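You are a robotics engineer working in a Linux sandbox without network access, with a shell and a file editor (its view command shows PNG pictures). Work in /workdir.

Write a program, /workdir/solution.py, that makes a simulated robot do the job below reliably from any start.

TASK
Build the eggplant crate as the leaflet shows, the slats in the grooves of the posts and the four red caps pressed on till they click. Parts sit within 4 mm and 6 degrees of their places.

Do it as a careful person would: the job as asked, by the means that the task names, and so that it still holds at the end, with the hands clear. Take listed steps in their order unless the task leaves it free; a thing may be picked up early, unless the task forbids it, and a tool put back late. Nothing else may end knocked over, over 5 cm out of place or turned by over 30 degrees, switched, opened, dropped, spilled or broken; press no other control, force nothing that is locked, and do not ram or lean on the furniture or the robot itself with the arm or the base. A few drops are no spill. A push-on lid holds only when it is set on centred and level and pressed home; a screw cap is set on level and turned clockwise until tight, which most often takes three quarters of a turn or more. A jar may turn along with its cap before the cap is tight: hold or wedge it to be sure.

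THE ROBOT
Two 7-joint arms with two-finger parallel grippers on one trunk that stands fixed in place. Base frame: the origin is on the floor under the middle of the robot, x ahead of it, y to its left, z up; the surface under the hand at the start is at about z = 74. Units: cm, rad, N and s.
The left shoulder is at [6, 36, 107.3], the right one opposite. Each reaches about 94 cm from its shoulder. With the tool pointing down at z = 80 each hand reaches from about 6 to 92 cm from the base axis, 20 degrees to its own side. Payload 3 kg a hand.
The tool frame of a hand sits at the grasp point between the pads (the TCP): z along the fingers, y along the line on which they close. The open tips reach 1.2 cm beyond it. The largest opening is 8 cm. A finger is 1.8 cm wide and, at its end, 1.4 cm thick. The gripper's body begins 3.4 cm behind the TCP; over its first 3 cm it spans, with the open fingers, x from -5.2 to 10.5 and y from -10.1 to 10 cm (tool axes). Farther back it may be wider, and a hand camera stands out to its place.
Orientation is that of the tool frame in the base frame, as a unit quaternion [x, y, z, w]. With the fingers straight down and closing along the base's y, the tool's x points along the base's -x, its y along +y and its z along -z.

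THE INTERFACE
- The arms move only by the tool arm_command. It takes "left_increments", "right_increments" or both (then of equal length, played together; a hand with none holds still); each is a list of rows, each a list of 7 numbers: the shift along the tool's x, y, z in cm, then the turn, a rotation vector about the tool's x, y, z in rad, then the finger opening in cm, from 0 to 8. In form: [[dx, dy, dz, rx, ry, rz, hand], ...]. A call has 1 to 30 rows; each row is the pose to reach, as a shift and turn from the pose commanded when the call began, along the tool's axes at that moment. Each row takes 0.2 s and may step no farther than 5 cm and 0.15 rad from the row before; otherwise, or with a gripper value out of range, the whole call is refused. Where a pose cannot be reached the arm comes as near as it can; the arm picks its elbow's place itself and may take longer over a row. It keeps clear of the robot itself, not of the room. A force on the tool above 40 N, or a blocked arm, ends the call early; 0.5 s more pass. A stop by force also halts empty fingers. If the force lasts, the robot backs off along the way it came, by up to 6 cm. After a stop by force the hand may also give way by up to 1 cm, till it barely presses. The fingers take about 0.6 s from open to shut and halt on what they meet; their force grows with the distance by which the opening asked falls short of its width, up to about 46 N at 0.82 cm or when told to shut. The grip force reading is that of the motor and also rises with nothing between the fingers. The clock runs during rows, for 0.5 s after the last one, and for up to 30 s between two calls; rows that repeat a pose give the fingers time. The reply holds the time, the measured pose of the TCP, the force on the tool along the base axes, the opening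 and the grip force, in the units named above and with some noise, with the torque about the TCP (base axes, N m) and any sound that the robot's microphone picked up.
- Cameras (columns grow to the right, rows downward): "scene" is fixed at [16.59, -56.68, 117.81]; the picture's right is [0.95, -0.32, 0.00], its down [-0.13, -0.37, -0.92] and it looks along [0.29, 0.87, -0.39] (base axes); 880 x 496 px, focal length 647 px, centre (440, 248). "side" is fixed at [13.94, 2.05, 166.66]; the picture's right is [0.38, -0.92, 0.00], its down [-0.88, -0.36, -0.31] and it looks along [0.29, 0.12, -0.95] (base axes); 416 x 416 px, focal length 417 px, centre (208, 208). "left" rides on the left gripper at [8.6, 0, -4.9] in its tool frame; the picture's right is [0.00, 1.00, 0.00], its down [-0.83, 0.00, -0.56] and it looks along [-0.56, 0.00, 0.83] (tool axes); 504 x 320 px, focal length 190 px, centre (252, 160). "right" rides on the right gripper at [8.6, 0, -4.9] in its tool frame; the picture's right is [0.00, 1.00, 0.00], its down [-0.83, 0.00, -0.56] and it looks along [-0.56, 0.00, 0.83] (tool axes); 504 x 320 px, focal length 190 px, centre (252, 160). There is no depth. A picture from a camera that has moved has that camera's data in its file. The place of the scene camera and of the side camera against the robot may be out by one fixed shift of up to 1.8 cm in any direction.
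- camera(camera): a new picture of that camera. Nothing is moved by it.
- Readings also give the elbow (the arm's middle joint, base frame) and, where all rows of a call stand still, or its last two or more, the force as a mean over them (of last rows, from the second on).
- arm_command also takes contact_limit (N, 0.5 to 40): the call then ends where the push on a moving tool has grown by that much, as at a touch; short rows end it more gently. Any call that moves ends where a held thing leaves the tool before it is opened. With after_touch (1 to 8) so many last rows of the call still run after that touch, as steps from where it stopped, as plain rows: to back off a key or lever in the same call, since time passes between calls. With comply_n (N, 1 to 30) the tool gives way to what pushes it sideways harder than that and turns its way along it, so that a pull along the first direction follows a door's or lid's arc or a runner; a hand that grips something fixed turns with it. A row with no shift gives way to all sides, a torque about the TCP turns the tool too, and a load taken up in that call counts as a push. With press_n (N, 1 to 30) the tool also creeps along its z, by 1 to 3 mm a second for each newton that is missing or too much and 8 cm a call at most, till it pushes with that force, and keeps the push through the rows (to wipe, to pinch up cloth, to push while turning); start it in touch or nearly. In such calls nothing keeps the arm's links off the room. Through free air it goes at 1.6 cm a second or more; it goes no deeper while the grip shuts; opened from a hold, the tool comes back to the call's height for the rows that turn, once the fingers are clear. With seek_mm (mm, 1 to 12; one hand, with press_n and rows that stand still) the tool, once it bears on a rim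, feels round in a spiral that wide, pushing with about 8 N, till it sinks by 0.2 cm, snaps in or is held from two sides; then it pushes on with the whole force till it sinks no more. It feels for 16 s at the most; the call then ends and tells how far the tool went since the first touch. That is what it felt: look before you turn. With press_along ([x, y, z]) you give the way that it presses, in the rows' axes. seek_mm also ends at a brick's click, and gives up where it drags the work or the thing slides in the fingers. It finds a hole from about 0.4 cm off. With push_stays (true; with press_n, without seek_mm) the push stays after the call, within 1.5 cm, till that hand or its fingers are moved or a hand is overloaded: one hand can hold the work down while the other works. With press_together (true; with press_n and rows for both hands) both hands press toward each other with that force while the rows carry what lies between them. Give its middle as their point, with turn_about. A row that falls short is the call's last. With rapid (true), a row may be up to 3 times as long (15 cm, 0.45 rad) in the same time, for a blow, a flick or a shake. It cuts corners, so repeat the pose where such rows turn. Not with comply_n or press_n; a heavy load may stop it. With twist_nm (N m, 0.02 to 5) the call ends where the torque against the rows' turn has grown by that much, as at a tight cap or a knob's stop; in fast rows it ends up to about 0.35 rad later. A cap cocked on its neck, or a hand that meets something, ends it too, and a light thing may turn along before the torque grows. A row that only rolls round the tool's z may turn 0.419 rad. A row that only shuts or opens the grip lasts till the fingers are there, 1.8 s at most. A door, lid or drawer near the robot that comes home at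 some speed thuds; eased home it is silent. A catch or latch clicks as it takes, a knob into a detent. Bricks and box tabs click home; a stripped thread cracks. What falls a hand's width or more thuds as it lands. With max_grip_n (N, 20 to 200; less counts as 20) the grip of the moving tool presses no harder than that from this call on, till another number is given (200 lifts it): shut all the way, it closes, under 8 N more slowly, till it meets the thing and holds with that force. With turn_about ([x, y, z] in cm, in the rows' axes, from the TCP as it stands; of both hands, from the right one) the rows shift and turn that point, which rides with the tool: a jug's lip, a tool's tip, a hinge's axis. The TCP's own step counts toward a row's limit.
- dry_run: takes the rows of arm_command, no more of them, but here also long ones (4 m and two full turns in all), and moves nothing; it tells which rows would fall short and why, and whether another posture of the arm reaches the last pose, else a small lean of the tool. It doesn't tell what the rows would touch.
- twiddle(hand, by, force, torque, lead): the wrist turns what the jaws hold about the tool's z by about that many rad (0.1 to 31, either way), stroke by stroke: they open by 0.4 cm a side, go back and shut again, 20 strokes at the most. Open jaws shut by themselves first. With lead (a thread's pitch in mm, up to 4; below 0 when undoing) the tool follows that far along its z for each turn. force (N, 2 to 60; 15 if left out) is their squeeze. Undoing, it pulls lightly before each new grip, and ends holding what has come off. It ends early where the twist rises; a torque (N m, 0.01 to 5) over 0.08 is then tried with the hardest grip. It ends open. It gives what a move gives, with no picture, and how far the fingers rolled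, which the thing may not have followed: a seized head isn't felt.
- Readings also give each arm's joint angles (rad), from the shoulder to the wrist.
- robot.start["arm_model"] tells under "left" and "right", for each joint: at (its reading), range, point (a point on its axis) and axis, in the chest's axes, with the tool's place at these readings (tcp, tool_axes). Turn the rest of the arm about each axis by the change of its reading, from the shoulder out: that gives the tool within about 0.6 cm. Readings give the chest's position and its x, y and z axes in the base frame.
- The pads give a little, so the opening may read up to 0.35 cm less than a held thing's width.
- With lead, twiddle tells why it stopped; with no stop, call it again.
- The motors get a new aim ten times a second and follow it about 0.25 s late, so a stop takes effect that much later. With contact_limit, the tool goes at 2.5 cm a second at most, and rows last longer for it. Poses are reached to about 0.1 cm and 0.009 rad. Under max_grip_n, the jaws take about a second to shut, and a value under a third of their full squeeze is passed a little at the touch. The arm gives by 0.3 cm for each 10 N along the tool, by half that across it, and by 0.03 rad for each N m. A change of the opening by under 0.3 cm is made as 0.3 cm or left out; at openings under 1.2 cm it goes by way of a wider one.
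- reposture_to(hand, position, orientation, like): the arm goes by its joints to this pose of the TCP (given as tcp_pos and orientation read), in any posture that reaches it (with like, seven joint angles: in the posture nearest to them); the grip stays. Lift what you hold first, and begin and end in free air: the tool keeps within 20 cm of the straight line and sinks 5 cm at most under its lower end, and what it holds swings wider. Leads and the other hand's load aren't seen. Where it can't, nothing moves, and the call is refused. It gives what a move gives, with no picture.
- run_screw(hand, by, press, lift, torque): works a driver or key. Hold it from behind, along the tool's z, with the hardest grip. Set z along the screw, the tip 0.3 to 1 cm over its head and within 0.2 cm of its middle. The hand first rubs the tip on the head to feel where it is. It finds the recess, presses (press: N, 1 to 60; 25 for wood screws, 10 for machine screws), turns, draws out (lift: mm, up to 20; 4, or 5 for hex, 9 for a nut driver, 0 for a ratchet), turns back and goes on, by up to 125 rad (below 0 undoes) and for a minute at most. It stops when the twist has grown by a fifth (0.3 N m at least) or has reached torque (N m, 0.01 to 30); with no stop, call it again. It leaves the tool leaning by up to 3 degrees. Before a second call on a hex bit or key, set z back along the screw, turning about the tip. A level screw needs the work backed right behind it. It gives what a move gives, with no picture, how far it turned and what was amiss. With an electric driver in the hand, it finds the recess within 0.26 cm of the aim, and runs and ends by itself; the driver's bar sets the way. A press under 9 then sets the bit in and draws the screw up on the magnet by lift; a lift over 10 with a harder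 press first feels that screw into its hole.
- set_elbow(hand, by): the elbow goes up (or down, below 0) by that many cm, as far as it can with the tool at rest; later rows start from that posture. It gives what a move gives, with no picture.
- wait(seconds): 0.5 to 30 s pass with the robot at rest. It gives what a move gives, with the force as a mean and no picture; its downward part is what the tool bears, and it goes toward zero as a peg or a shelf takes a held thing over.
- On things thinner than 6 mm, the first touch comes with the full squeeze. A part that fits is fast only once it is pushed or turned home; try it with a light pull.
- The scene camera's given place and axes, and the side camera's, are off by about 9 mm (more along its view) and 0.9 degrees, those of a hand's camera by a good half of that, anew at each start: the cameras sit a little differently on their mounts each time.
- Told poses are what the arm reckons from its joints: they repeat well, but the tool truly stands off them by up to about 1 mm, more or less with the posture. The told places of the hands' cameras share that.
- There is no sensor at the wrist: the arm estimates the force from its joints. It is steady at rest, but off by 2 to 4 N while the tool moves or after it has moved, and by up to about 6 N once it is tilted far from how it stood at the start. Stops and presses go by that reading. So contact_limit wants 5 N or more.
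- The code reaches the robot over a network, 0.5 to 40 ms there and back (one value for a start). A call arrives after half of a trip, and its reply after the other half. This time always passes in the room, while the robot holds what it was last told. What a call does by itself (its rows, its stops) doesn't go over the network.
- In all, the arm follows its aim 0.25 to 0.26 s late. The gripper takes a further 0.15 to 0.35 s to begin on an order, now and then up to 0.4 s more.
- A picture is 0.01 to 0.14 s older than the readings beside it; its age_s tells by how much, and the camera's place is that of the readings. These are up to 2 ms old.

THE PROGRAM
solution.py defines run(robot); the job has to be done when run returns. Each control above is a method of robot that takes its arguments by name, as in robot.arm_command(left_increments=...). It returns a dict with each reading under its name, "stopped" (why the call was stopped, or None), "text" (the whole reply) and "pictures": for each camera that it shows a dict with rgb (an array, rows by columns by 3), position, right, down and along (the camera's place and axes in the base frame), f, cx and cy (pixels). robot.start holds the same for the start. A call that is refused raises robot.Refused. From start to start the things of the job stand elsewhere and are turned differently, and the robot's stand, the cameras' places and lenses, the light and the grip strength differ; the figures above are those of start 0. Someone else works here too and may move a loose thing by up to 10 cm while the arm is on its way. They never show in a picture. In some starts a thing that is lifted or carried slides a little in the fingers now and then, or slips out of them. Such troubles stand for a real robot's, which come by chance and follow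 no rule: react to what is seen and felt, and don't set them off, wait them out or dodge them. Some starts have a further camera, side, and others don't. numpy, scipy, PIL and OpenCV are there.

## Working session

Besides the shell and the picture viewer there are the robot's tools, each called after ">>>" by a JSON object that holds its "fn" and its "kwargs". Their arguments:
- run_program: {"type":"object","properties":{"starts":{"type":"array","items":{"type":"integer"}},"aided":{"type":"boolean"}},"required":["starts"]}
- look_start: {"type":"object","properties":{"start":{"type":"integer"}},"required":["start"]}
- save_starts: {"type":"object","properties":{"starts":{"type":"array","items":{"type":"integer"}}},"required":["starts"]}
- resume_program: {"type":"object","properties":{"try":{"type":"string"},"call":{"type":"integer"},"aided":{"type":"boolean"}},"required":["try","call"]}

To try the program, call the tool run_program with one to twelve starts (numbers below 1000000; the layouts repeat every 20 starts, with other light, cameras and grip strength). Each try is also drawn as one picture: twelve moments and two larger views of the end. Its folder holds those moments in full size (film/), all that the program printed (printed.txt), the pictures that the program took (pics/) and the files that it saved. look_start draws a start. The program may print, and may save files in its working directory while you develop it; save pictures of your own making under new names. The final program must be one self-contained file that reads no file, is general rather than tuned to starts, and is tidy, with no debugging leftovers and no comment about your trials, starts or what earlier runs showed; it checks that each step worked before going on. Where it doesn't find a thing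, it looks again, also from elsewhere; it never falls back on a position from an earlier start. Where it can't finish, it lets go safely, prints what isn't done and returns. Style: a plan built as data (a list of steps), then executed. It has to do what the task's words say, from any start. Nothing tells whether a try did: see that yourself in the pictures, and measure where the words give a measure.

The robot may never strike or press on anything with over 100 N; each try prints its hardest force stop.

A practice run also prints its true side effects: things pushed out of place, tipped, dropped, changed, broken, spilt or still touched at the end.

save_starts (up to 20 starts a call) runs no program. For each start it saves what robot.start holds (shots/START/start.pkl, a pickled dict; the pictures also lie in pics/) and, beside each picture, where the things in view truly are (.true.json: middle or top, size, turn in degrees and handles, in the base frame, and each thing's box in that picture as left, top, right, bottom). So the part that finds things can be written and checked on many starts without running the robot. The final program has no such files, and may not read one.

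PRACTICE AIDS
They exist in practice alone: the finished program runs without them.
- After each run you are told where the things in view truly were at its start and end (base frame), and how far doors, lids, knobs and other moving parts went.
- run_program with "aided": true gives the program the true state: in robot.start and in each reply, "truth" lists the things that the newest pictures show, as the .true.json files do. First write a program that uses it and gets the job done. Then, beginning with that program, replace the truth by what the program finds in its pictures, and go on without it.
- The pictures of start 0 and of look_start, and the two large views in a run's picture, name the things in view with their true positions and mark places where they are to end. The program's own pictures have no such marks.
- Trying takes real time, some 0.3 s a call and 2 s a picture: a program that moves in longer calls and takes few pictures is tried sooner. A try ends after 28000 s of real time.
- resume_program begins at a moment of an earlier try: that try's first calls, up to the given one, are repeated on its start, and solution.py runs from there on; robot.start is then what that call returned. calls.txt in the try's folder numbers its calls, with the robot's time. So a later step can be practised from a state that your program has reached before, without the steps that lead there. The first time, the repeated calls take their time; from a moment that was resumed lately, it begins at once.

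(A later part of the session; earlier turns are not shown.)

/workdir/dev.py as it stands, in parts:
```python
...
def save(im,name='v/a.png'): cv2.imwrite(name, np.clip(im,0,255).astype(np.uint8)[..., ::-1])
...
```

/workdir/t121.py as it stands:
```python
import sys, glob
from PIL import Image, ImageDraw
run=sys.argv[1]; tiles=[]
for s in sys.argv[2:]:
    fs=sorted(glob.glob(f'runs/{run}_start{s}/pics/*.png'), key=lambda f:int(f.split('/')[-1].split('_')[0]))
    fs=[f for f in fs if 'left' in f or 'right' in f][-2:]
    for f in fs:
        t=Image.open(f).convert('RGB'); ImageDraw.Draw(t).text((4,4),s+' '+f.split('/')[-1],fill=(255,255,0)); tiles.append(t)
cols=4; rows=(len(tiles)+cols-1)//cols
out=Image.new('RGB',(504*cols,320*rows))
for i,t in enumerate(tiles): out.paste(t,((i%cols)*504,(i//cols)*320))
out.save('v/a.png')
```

>>> {"fn": "run_program", "kwargs": {"starts": [242,243,244,245,246,247,248,249]}}

```text
start 242: the program ran to its end; ended at 1093 s after 523 calls; force stops 0; side effects: none; picture: runs/078_start242/film.png
truly, at the start (base frame, cm): crate floor middle [56.0, 22.1, 75.6], turned -88.0 degrees; corner post middle [41.9, 29.2, 80.1], turned -91.0 degrees; corner post middle [41.8, 23.8, 80.1], turned -1.0 degrees; corner post middle [41.8, 18.4, 80.1], turned -91.0 degrees; corner post middle [41.7, 13.0, 80.1], turned 179.0 degrees; long slat middle [53.8, 50.9, 77.0], turned -4.0 degrees; short slat middle [49.1, 6.7, 77.0], turned 4.0 degrees; long slat middle [53.5, 47.5, 77.0], turned -4.0 degrees; short slat middle [49.3, 3.3, 77.0], turned 4.0 degrees; long slat middle [53.3, 44.1, 77.0], turned -4.0 degrees; short slat middle [49.6, -0.1, 77.0], turned 4.0 degrees; long slat middle [53.1, 40.7, 77.0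], turned -4.0 degrees; short slat middle [49.8, -3.5, 77.0], turned 4.0 degrees; divider middle [50.0, -6.9, 78.9], turned 4.0 degrees; corner cap middle [34.3, 7.7, 74.8], turned -97.0 degrees; corner cap middle [36.2, 2.4, 74.8], turned 95.0 degrees
truly, at the end (base frame, cm): crate floor middle [56.1, 22.1, 75.6], turned -88.0 degrees; corner post middle [49.7, 31.4, 80.0], turned -88.0 degrees; corner post middle [62.6, 12.8, 80.0], turned 93.0 degrees; corner post middle [50.2, 12.4, 80.0], turned 2.0 degrees; corner post middle [62.1, 31.8, 80.0], turned -178.0 degrees; long slat middle [49.9, 21.9, 82.4], turned -88.0 degrees; short slat middle [56.4, 12.6, 78.0], turned 1.0 degrees; long slat middle [62.3, 22.2, 82.4], turned -89.0 degrees; short slat middle [55.8, 31.6, 78.0], turned 2.0 degrees; long slat middle [49.9, 21.9, 78.0], turned -88.0 degrees; short slat middle [55.9, 31.6, 82.4], turned 2.0 degrees; long slat middle [62.3, 22.3, 78.0], turned -88.0 degrees; short slat middle [56.4, 12.6, 82.4], turned 2.0 degrees; divider middle [56.1, 22.1, 79.9], turned 2.0 degrees; corner cap middle [49.7, 31.4, 85.6], turned -88.0 degrees; corner cap middle [62.1, 31.8, 85.6], turned -179.0 degrees
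Mishap: the divider slipped out of the fingers

start 243: the program ran to its end; ended at 1264 s after 614 calls; force stops 0; side effects: none; picture: runs/078_start243/film.png
truly, at the start (base frame, cm): crate floor middle [58.2, 21.5, 75.6], turned -87.0 degrees; corner post middle [42.0, 29.8, 80.1], turned -79.0 degrees; corner post middle [43.0, 24.5, 80.1], turned 11.0 degrees; corner post middle [44.0, 19.2, 80.1], turned -79.0 degrees; corner post middle [45.0, 13.9, 80.1], turned -169.0 degrees; long slat middle [49.4, 50.7, 77.0], turned 23.0 degrees; short slat middle [49.4, 4.4, 77.0], turned 9.0 degrees; long slat middle [50.8, 47.6, 77.0], turned 23.0 degrees; short slat middle [50.0, 1.0, 77.0], turned 9.0 degrees; long slat middle [52.1, 44.5, 77.0], turned 23.0 degrees; short slat middle [50.5, -2.3, 77.0], turned 9.0 degrees; long slat middle [53.4, 41.3, 77.0], turned 23.0 degrees; short slat middle [51.1, -5.7, 77.0], turned 9.0 degrees; divider middle [51.6, -9.0, 78.9], turned 9.0 degrees; corner cap middle [36.3, 39.9, 74.8], turned 145.0 degrees; corner cap middle [39.1, -2.5, 74.8], turned -55.0 degrees
truly, at the end (base frame, cm): crate floor middle [58.4, 21.2, 75.6], turned -87.0 degrees; corner post middle [65.1, 12.0, 80.0], turned 93.0 degrees; corner post middle [52.7, 11.4, 80.0], turned 2.0 degrees; corner post middle [51.8, 30.4, 80.0], turned -87.0 degrees; corner post middle [64.2, 31.0, 80.0], turned -177.0 degrees; long slat middle [64.6, 21.5, 82.4], turned -87.0 degrees; short slat middle [58.0, 30.7, 78.0], turned 3.0 degrees; long slat middle [52.3, 20.9, 82.4], turned -87.0 degrees; short slat middle [59.0, 11.7, 78.0], turned -177.0 degrees; long slat middle [64.6, 21.6, 78.0], turned -87.0 degrees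; short slat middle [58.9, 11.7, 82.4], turned 3.0 degrees; long slat middle [52.2, 20.8, 78.0], turned -87.0 degrees; short slat middle [58.0, 30.6, 82.4], turned 3.0 degrees; divider middle [58.5, 21.2, 79.9], turned 3.0 degrees; corner cap middle [65.1, 12.0, 85.6], turned -178.0 degrees; corner cap middle [51.8, 30.4, 85.6], turned -87.0 degrees
Mishap: the short slat slipped out of the fingers
Mishap: the cap slipped out of the fingers

start 244: the program ran to its end; ended at 863 s after 424 calls; force stops 0; side effects: none; picture: runs/078_start244/film.png
truly, at the start (base frame, cm): crate floor middle [51.0, 14.3, 75.6], turned -92.0 degrees; corner post middle [36.9, 22.4, 80.1], turned -88.0 degrees; corner post middle [37.1, 17.0, 80.1], turned 2.0 degrees; corner post middle [37.2, 11.6, 80.1], turned -88.0 degrees; corner post middle [37.4, 6.2, 80.1], turned -178.0 degrees; long slat middle [53.8, 41.7, 77.0], turned -16.0 degrees; short slat middle [54.2, -4.8, 77.0], turned -6.0 degrees; long slat middle [52.8, 38.5, 77.0], turned -16.0 degrees; short slat middle [53.8, -8.2, 77.0], turned -6.0 degrees; long slat middle [51.9, 35.2, 77.0], turned -16.0 degrees; short slat middle [53.5, -11.6, 77.0], turned -6.0 degrees; long slat middle [50.9, 31.9, 77.0], turned -16.0 degrees; short slat middle [53.1, -14.9, 77.0], turned -6.0 degrees; divider middle [52.7, -18.3, 78.9], turned -6.0 degrees; corner cap middle [36.4, 43.7, 74.8], turned 88.0 degrees; corner cap middle [37.1, 36.9, 74.8], turned -112.0 degrees
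truly, at the end (base frame, cm): crate floor middle [51.2, 14.1, 75.6], turned -92.0 degrees; corner post middle [45.3, 23.7, 80.0], turned -92.0 degrees; corner post middle [44.7, 4.7, 80.0], turned -2.0 degrees; corner post middle [57.7, 23.4, 80.0], turned 179.0 degrees; corner post middle [57.1, 4.4, 80.0], turned 88.0 degrees; long slat middle [45.0, 14.1, 78.0], turned -92.0 degrees; short slat middle [51.0, 4.5, 78.0], turned -1.0 degrees; long slat middle [57.4, 13.8, 78.0], turned -92.0 degrees; short slat middle [51.6, 23.5, 78.0], turned -1.0 degrees; long slat middle [57.5, 13.8, 82.4], turned -92.0 degrees; short slat middle [51.0, 4.5, 82.4], turned -2.0 degrees; long slat middle [45.0, 14.2, 82.4], turned -92.0 degrees; short slat middle [51.6, 23.5, 82.4], turned -1.0 degrees; divider middle [51.3, 14.0, 79.9], turned -2.0 degrees; corner cap middle [45.3, 23.7, 85.6], turned 89.0 degrees; corner cap middle [44.7, 4.7, 85.6], turned -93.0 degrees

start 245: the program ran to its end; ended at 989 s after 483 calls; force stops 0; side effects: none; picture: runs/078_start245/film.png
truly, at the start (base frame, cm): crate floor middle [53.1, 20.0, 75.6], turned -88.0 degrees; corner post middle [40.2, 28.4, 80.1], turned -90.0 degrees; corner post middle [40.2, 23.0, 80.1], turned 0.0 degrees; corner post middle [40.2, 17.6, 80.1], turned -90.0 degrees; corner post middle [40.3, 12.2, 80.1], turned -180.0 degrees; long slat middle [51.1, 50.0, 77.0], turned 8.0 degrees; short slat middle [54.3, 4.7, 77.0], turned 1.0 degrees; long slat middle [51.6, 46.6, 77.0], turned 8.0 degrees; short slat middle [54.4, 1.3, 77.0], turned 1.0 degrees; long slat middle [52.0, 43.2, 77.0], turned 8.0 degrees; short slat middle [54.4, -2.1, 77.0], turned 1.0 degrees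; long slat middle [52.5, 39.9, 77.0], turned 8.0 degrees; short slat middle [54.5, -5.5, 77.0], turned 1.0 degrees; divider middle [54.5, -8.9, 78.9], turned 1.0 degrees; corner cap middle [32.7, 22.7, 75.2], turned 94.0 degrees; corner cap middle [38.1, 48.7, 74.8], turned -164.0 degrees
truly, at the end (base frame, cm): crate floor middle [53.3, 19.8, 75.6], turned -88.0 degrees; corner post middle [46.8, 29.1, 80.0], turned -87.0 degrees; corner post middle [59.8, 10.5, 80.0], turned 92.0 degrees; corner post middle [47.4, 10.1, 80.0], turned 2.0 degrees; corner post middle [59.2, 29.5, 80.0], turned -178.0 degrees; long slat middle [47.1, 19.5, 82.4], turned -88.0 degrees; short slat middle [53.7, 10.3, 78.0], turned 2.0 degrees; long slat middle [59.5, 20.0, 78.0], turned -88.0 degrees; short slat middle [53.1, 29.4, 78.0], turned 2.0 degrees; long slat middle [59.5, 20.0, 82.4], turned -88.0 degrees; short slat middle [53.1, 29.3, 82.4], turned -178.0 degrees; long slat middle [47.1, 19.5, 78.0], turned -88.0 degrees; short slat middle [53.7, 10.3, 82.4], turned -178.0 degrees; divider middle [53.3, 19.8, 79.9], turned 2.0 degrees; corner cap middle [59.2, 29.5, 85.6], turned 92.0 degrees; corner cap middle [46.8, 29.1, 85.6], turned -178.0 degrees
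Mishap: the fingers missed the cap

start 246: the program ran to its end; ended at 894 s after 434 calls; force stops 0; side effects: none; picture: runs/078_start246/film.png
truly, at the start (base frame, cm): crate floor middle [53.4, 14.7, 75.6], turned -84.0 degrees; corner post middle [38.0, 23.9, 80.1], turned -93.0 degrees; corner post middle [37.7, 18.5, 80.1], turned -3.0 degrees; corner post middle [37.5, 13.1, 80.1], turned -93.0 degrees; corner post middle [37.2, 7.7, 80.1], turned 177.0 degrees; long slat middle [50.8, 44.9, 77.0], turned -8.0 degrees; short slat middle [48.3, -4.7, 77.0], turned 25.0 degrees; long slat middle [50.3, 41.5, 77.0], turned -8.0 degrees; short slat middle [49.7, -7.7, 77.0], turned 25.0 degrees; long slat middle [49.9, 38.2, 77.0], turned -8.0 degrees; short slat middle [51.2, -10.8, 77.0], turned 25.0 degrees; long slat middle [49.4, 34.8, 77.0], turned -8.0 degrees; short slat middle [52.7, -13.9, 77.0], turned 25.0 degrees; divider middle [54.1, -16.9, 78.9], turned 25.0 degrees; corner cap middle [33.6, 36.0, 74.8], turned 34.0 degrees; corner cap middle [29.0, 14.7, 75.1], turned -6.0 degrees
truly, at the end (base frame, cm): crate floor middle [53.7, 14.7, 75.6], turned -84.0 degrees; corner post middle [60.9, 5.8, 80.0], turned 96.0 degrees; corner post middle [48.5, 4.7, 80.0], turned 6.0 degrees; corner post middle [46.6, 23.5, 80.0], turned -84.0 degrees; corner post middle [58.9, 24.8, 80.0], turned -174.0 degrees; long slat middle [59.9, 15.3, 82.4], turned -84.0 degrees; short slat middle [52.8, 24.2, 78.0], turned 6.0 degrees; long slat middle [47.6, 14.2, 78.0], turned -84.0 degrees; short slat middle [54.7, 5.2, 78.0], turned 6.0 degrees; long slat middle [59.9, 15.4, 78.0], turned -84.0 degrees; short slat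 middle [52.8, 24.1, 82.4], turned 6.0 degrees; long slat middle [47.5, 14.1, 82.4], turned -84.0 degrees; short slat middle [54.7, 5.3, 82.4], turned 5.0 degrees; divider middle [53.7, 14.7, 79.9], turned 6.0 degrees; corner cap middle [48.5, 4.7, 85.6], turned 5.0 degrees; corner cap middle [60.9, 5.8, 85.6], turned -85.0 degrees

start 247: the program ran to its end; ended at 920 s after 448 calls; force stops 0; side effects: none; picture: runs/078_start247/film.png
truly, at the start (base frame, cm): crate floor middle [52.2, 19.3, 75.6], turned 178.0 degrees; corner post middle [36.5, 23.8, 80.1], turned -90.0 degrees; corner post middle [36.5, 18.4, 80.1], turned 0.0 degrees; corner post middle [36.5, 13.0, 80.1], turned -90.0 degrees; corner post middle [36.5, 7.6, 80.1], turned -180.0 degrees; long slat middle [43.8, 42.2, 77.0], turned -1.0 degrees; short slat middle [51.4, -2.0, 77.0], turned -2.0 degrees; long slat middle [43.7, 38.8, 77.0], turned -1.0 degrees; short slat middle [51.3, -5.4, 77.0], turned -2.0 degrees; long slat middle [43.7, 35.4, 77.0], turned -1.0 degrees; short slat middle [51.2, -8.8, 77.0], turned -2.0 degrees; long slat middle [43.6, 32.0, 77.0], turned -1.0 degrees; short slat middle [51.1, -12.2, 77.0], turned -2.0 degrees; divider middle [51.0, -15.6, 78.9], turned -2.0 degrees; corner cap middle [32.4, 48.1, 74.8], turned -174.0 degrees; corner cap middle [30.6, 34.7, 74.8], turned -12.0 degrees
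truly, at the end (base frame, cm): crate floor middle [52.2, 19.4, 75.6], turned 178.0 degrees; corner post middle [43.0, 25.8, 80.0], turned -92.0 degrees; corner post middle [62.0, 25.3, 80.0], turned 178.0 degrees; corner post middle [42.6, 13.4, 80.0], turned -2.0 degrees; corner post middle [61.6, 12.8, 80.0], turned 88.0 degrees; long slat middle [52.1, 13.2, 78.0], turned -2.0 degrees; short slat middle [42.8, 19.6, 78.0], turned -92.0 degrees; long slat middle [52.5, 25.6, 78.0], turned -2.0 degrees; short slat middle [61.8, 19.1, 78.0], turned 88.0 degrees; long slat middle [52.5, 25.6, 82.4], turned -2.0 degrees; short slat middle [42.8, 19.6, 82.4], turned -92.0 degrees; long slat middle [52.1, 13.2, 82.4], turned -2.0 degrees; short slat middle [61.8, 19.1, 82.4], turned -92.0 degrees; divider middle [52.3, 19.4, 79.9], turned 88.0 degrees; corner cap middle [62.0, 25.3, 85.6], turned 179.0 degrees; corner cap middle [61.6, 12.8, 85.6], turned -1.0 degrees

start 248: the program ran to its end; ended at 910 s after 426 calls; force stops 0; side effects: none; picture: runs/078_start248/film.png
truly, at the start (base frame, cm): crate floor middle [72.6, 14.5, 75.6], turned -88.0 degrees; corner post middle [56.0, 23.9, 80.1], turned -94.0 degrees; corner post middle [55.6, 18.6, 80.1], turned -4.0 degrees; corner post middle [55.3, 13.2, 80.1], turned -94.0 degrees; corner post middle [55.0, 7.8, 80.1], turned 176.0 degrees; long slat middle [65.8, 41.4, 77.0], turned 1.0 degrees; short slat middle [74.8, -0.6, 77.0], turned -7.0 degrees; long slat middle [65.9, 38.0, 77.0], turned 1.0 degrees; short slat middle [74.4, -4.0, 77.0], turned -7.0 degrees; long slat middle [65.9, 34.6, 77.0], turned 1.0 degrees; short slat middle [74.0, -7.4, 77.0], turned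 -7.0 degrees; long slat middle [66.0, 31.2, 77.0], turned 1.0 degrees; short slat middle [73.6, -10.8, 77.0], turned -7.0 degrees; divider middle [73.2, -14.1, 78.9], turned -7.0 degrees; corner cap middle [76.6, 48.4, 74.8], turned -167.0 degrees; corner cap middle [50.5, 6.9, 75.2], turned 98.0 degrees
truly, at the end (base frame, cm): crate floor middle [72.7, 14.4, 75.6], turned -88.0 degrees; corner post middle [66.2, 23.6, 80.0], turned -88.0 degrees; corner post middle [66.9, 4.6, 80.0], turned 2.0 degrees; corner post middle [79.3, 5.1, 80.0], turned 92.0 degrees; corner post middle [78.6, 24.1, 80.0], turned -178.0 degrees; long slat middle [66.5, 14.0, 78.0], turned -88.0 degrees; short slat middle [72.5, 23.8, 78.0], turned 2.0 degrees; long slat middle [78.9, 14.5, 78.0], turned -88.0 degrees; short slat middle [73.1, 4.8, 78.0], turned 2.0 degrees; long slat middle [66.5, 14.0, 82.4], turned -88.0 degrees; short slat middle [72.4, 23.8, 82.4], turned 2.0 degrees; long slat middle [78.9, 14.6, 82.4], turned -88.0 degrees; short slat middle [73.1, 4.8, 82.4], turned 2.0 degrees; divider middle [72.7, 14.3, 79.9], turned 2.0 degrees; corner cap middle [79.3, 5.1, 85.6], turned 2.0 degrees; corner cap middle [78.6, 24.1, 85.6], turned 92.0 degrees

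start 249: the program ran to its end; ended at 903 s after 415 calls; force stops 0; side effects: none; picture: runs/078_start249/film.png
truly, at the start (base frame, cm): crate floor middle [69.6, 24.8, 75.6], turned -97.0 degrees; corner post middle [52.1, 33.5, 80.1], turned -90.0 degrees; corner post middle [52.2, 28.1, 80.1], turned 0.0 degrees; corner post middle [52.2, 22.7, 80.1], turned -90.0 degrees; corner post middle [52.3, 17.3, 80.1], turned -180.0 degrees; long slat middle [60.0, 55.5, 77.0], turned 7.0 degrees; short slat middle [56.7, 9.7, 77.0], turned 0.0 degrees; long slat middle [60.4, 52.1, 77.0], turned 7.0 degrees; short slat middle [56.7, 6.3, 77.0], turned 0.0 degrees; long slat middle [60.8, 48.7, 77.0], turned 7.0 degrees; short slat middle [56.7, 2.9, 77.0], turned 0.0 degrees; long slat middle [61.2, 45.4, 77.0], turned 7.0 degrees; short slat middle [56.7, -0.5, 77.0], turned 0.0 degrees; divider middle [56.7, -3.9, 78.9], turned 0.0 degrees; corner cap middle [44.6, 46.4, 74.8], turned 55.0 degrees; corner cap middle [45.1, 32.4, 75.2], turned 38.0 degrees
truly, at the end (base frame, cm): crate floor middle [69.7, 24.8, 75.6], turned -97.0 degrees; corner post middle [64.8, 35.0, 80.0], turned -97.0 degrees; corner post middle [62.4, 16.1, 80.0], turned -7.0 degrees; corner post middle [77.1, 33.4, 80.0], turned 173.0 degrees; corner post middle [74.7, 14.5, 80.0], turned 83.0 degrees; long slat middle [63.6, 25.6, 82.4], turned -97.0 degrees; short slat middle [68.5, 15.3, 78.0], turned -8.0 degrees; long slat middle [75.9, 23.9, 82.4], turned -97.0 degrees; short slat middle [71.0, 34.2, 78.0], turned -7.0 degrees; long slat middle [75.9, 23.9, 78.0], turned -97.0 degrees; short slat middle [68.5, 15.3, 82.4], turned -8.0 degrees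; long slat middle [63.6, 25.5, 78.0], turned -97.0 degrees; short slat middle [71.0, 34.1, 82.4], turned -7.0 degrees; divider middle [69.6, 24.7, 79.9], turned -7.0 degrees; corner cap middle [77.1, 33.4, 85.6], turned 83.0 degrees; corner cap middle [74.7, 14.5, 85.6], turned -7.0 degrees
```

```bash
cd /workdir && cmp solution.py good_077.py && cmp solution.py runs/078_start249/solution.py && python t121.py 078 242 243 244 245 246 247 248 249 && python - <<'EOF'
from PIL import Image, ImageDraw
import glob
ds=sorted(glob.glob('runs/077_start*')+glob.glob('runs/078_start*'))
print(sorted(glob.glob(ds[0]+'/film/*'))[-4:])
out=Image.new('RGB',(5*400,4*300))
for i,d in enumerate(ds):
    f=sorted(glob.glob(d+'/film/*'))
    f=[x for x in f if 'hand' not in x][-1]
    im=Image.open(d+'/film.png').convert('RGB').crop((960,410,1280,590)).resize((400,225),Image.LANCZOS)
    out.paste(im,((i%5)*400,(i//5)*300));ImageDraw.Draw(out).text(((i%5)*400+4,(i//5)*300+230),d,fill=(255,255,0))
out.save('v/b.png')
EOF
```

```text
['runs/077_start230/film/08_515s.png', 'runs/077_start230/film/09_635s.png', 'runs/077_start230/film/10_832s.png', 'runs/077_start230/film/11_996s.png']
```

View /workdir/v/a.png

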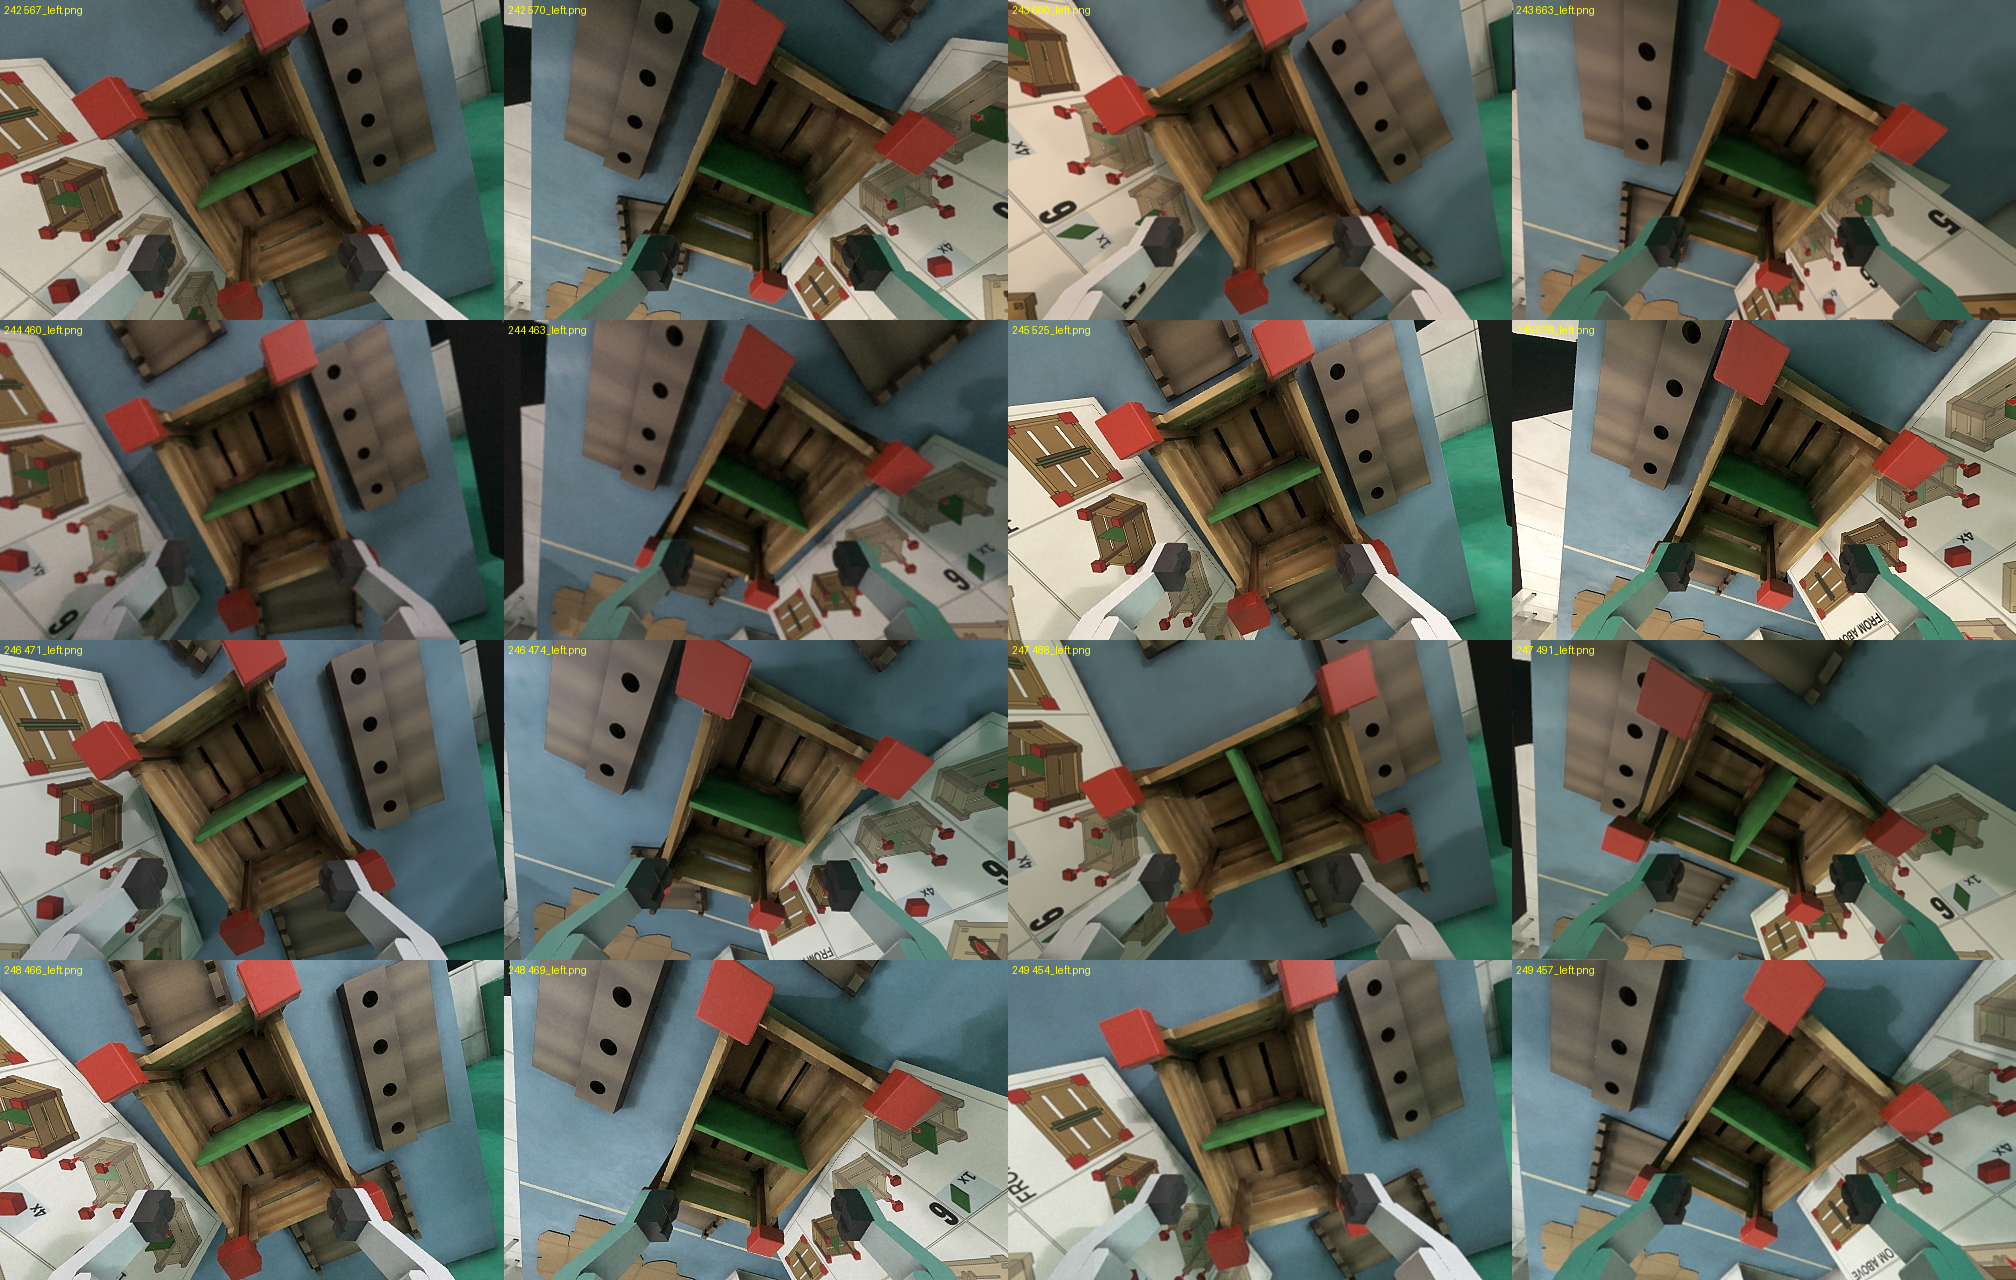

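View /workdir/v/b.png

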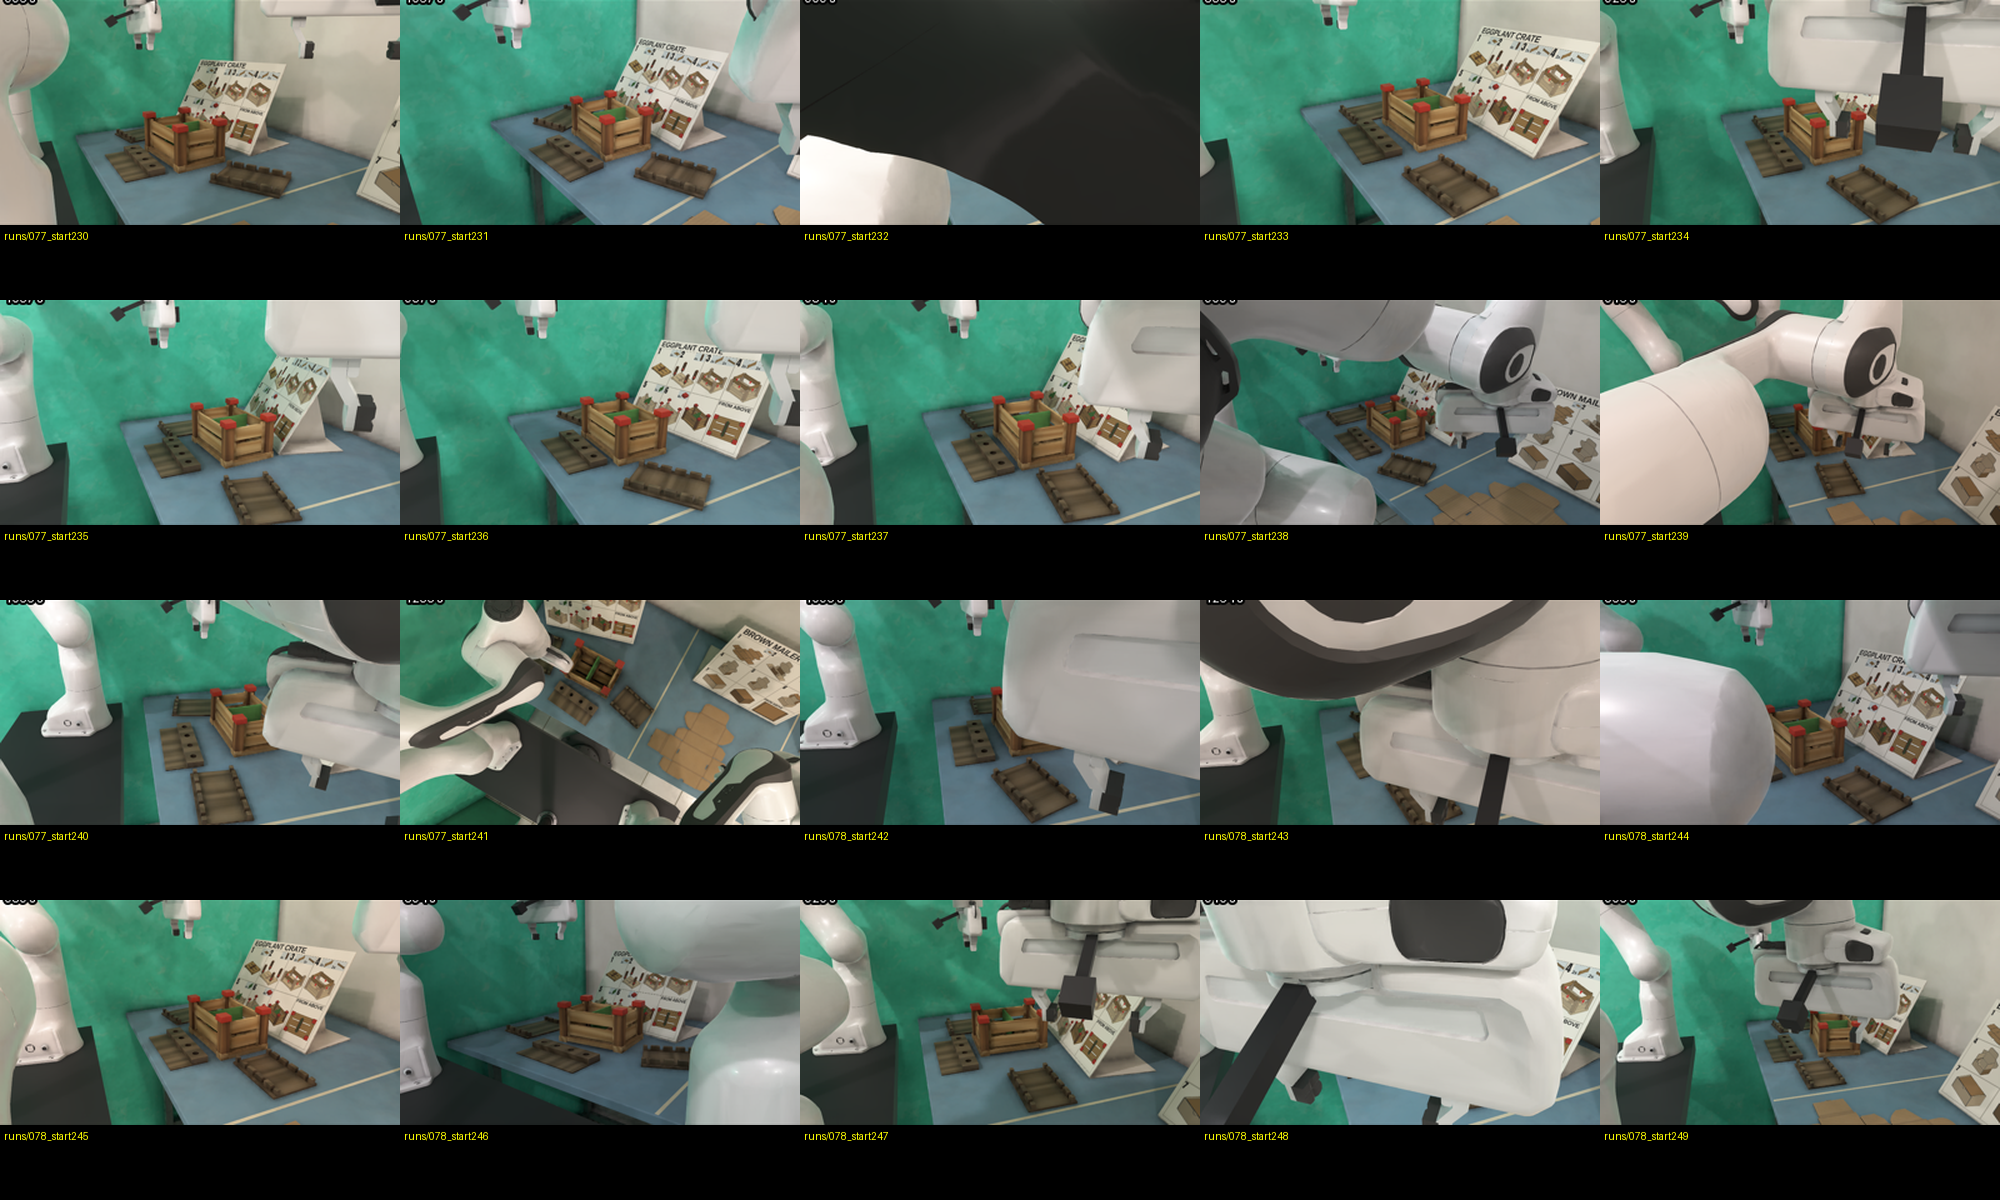

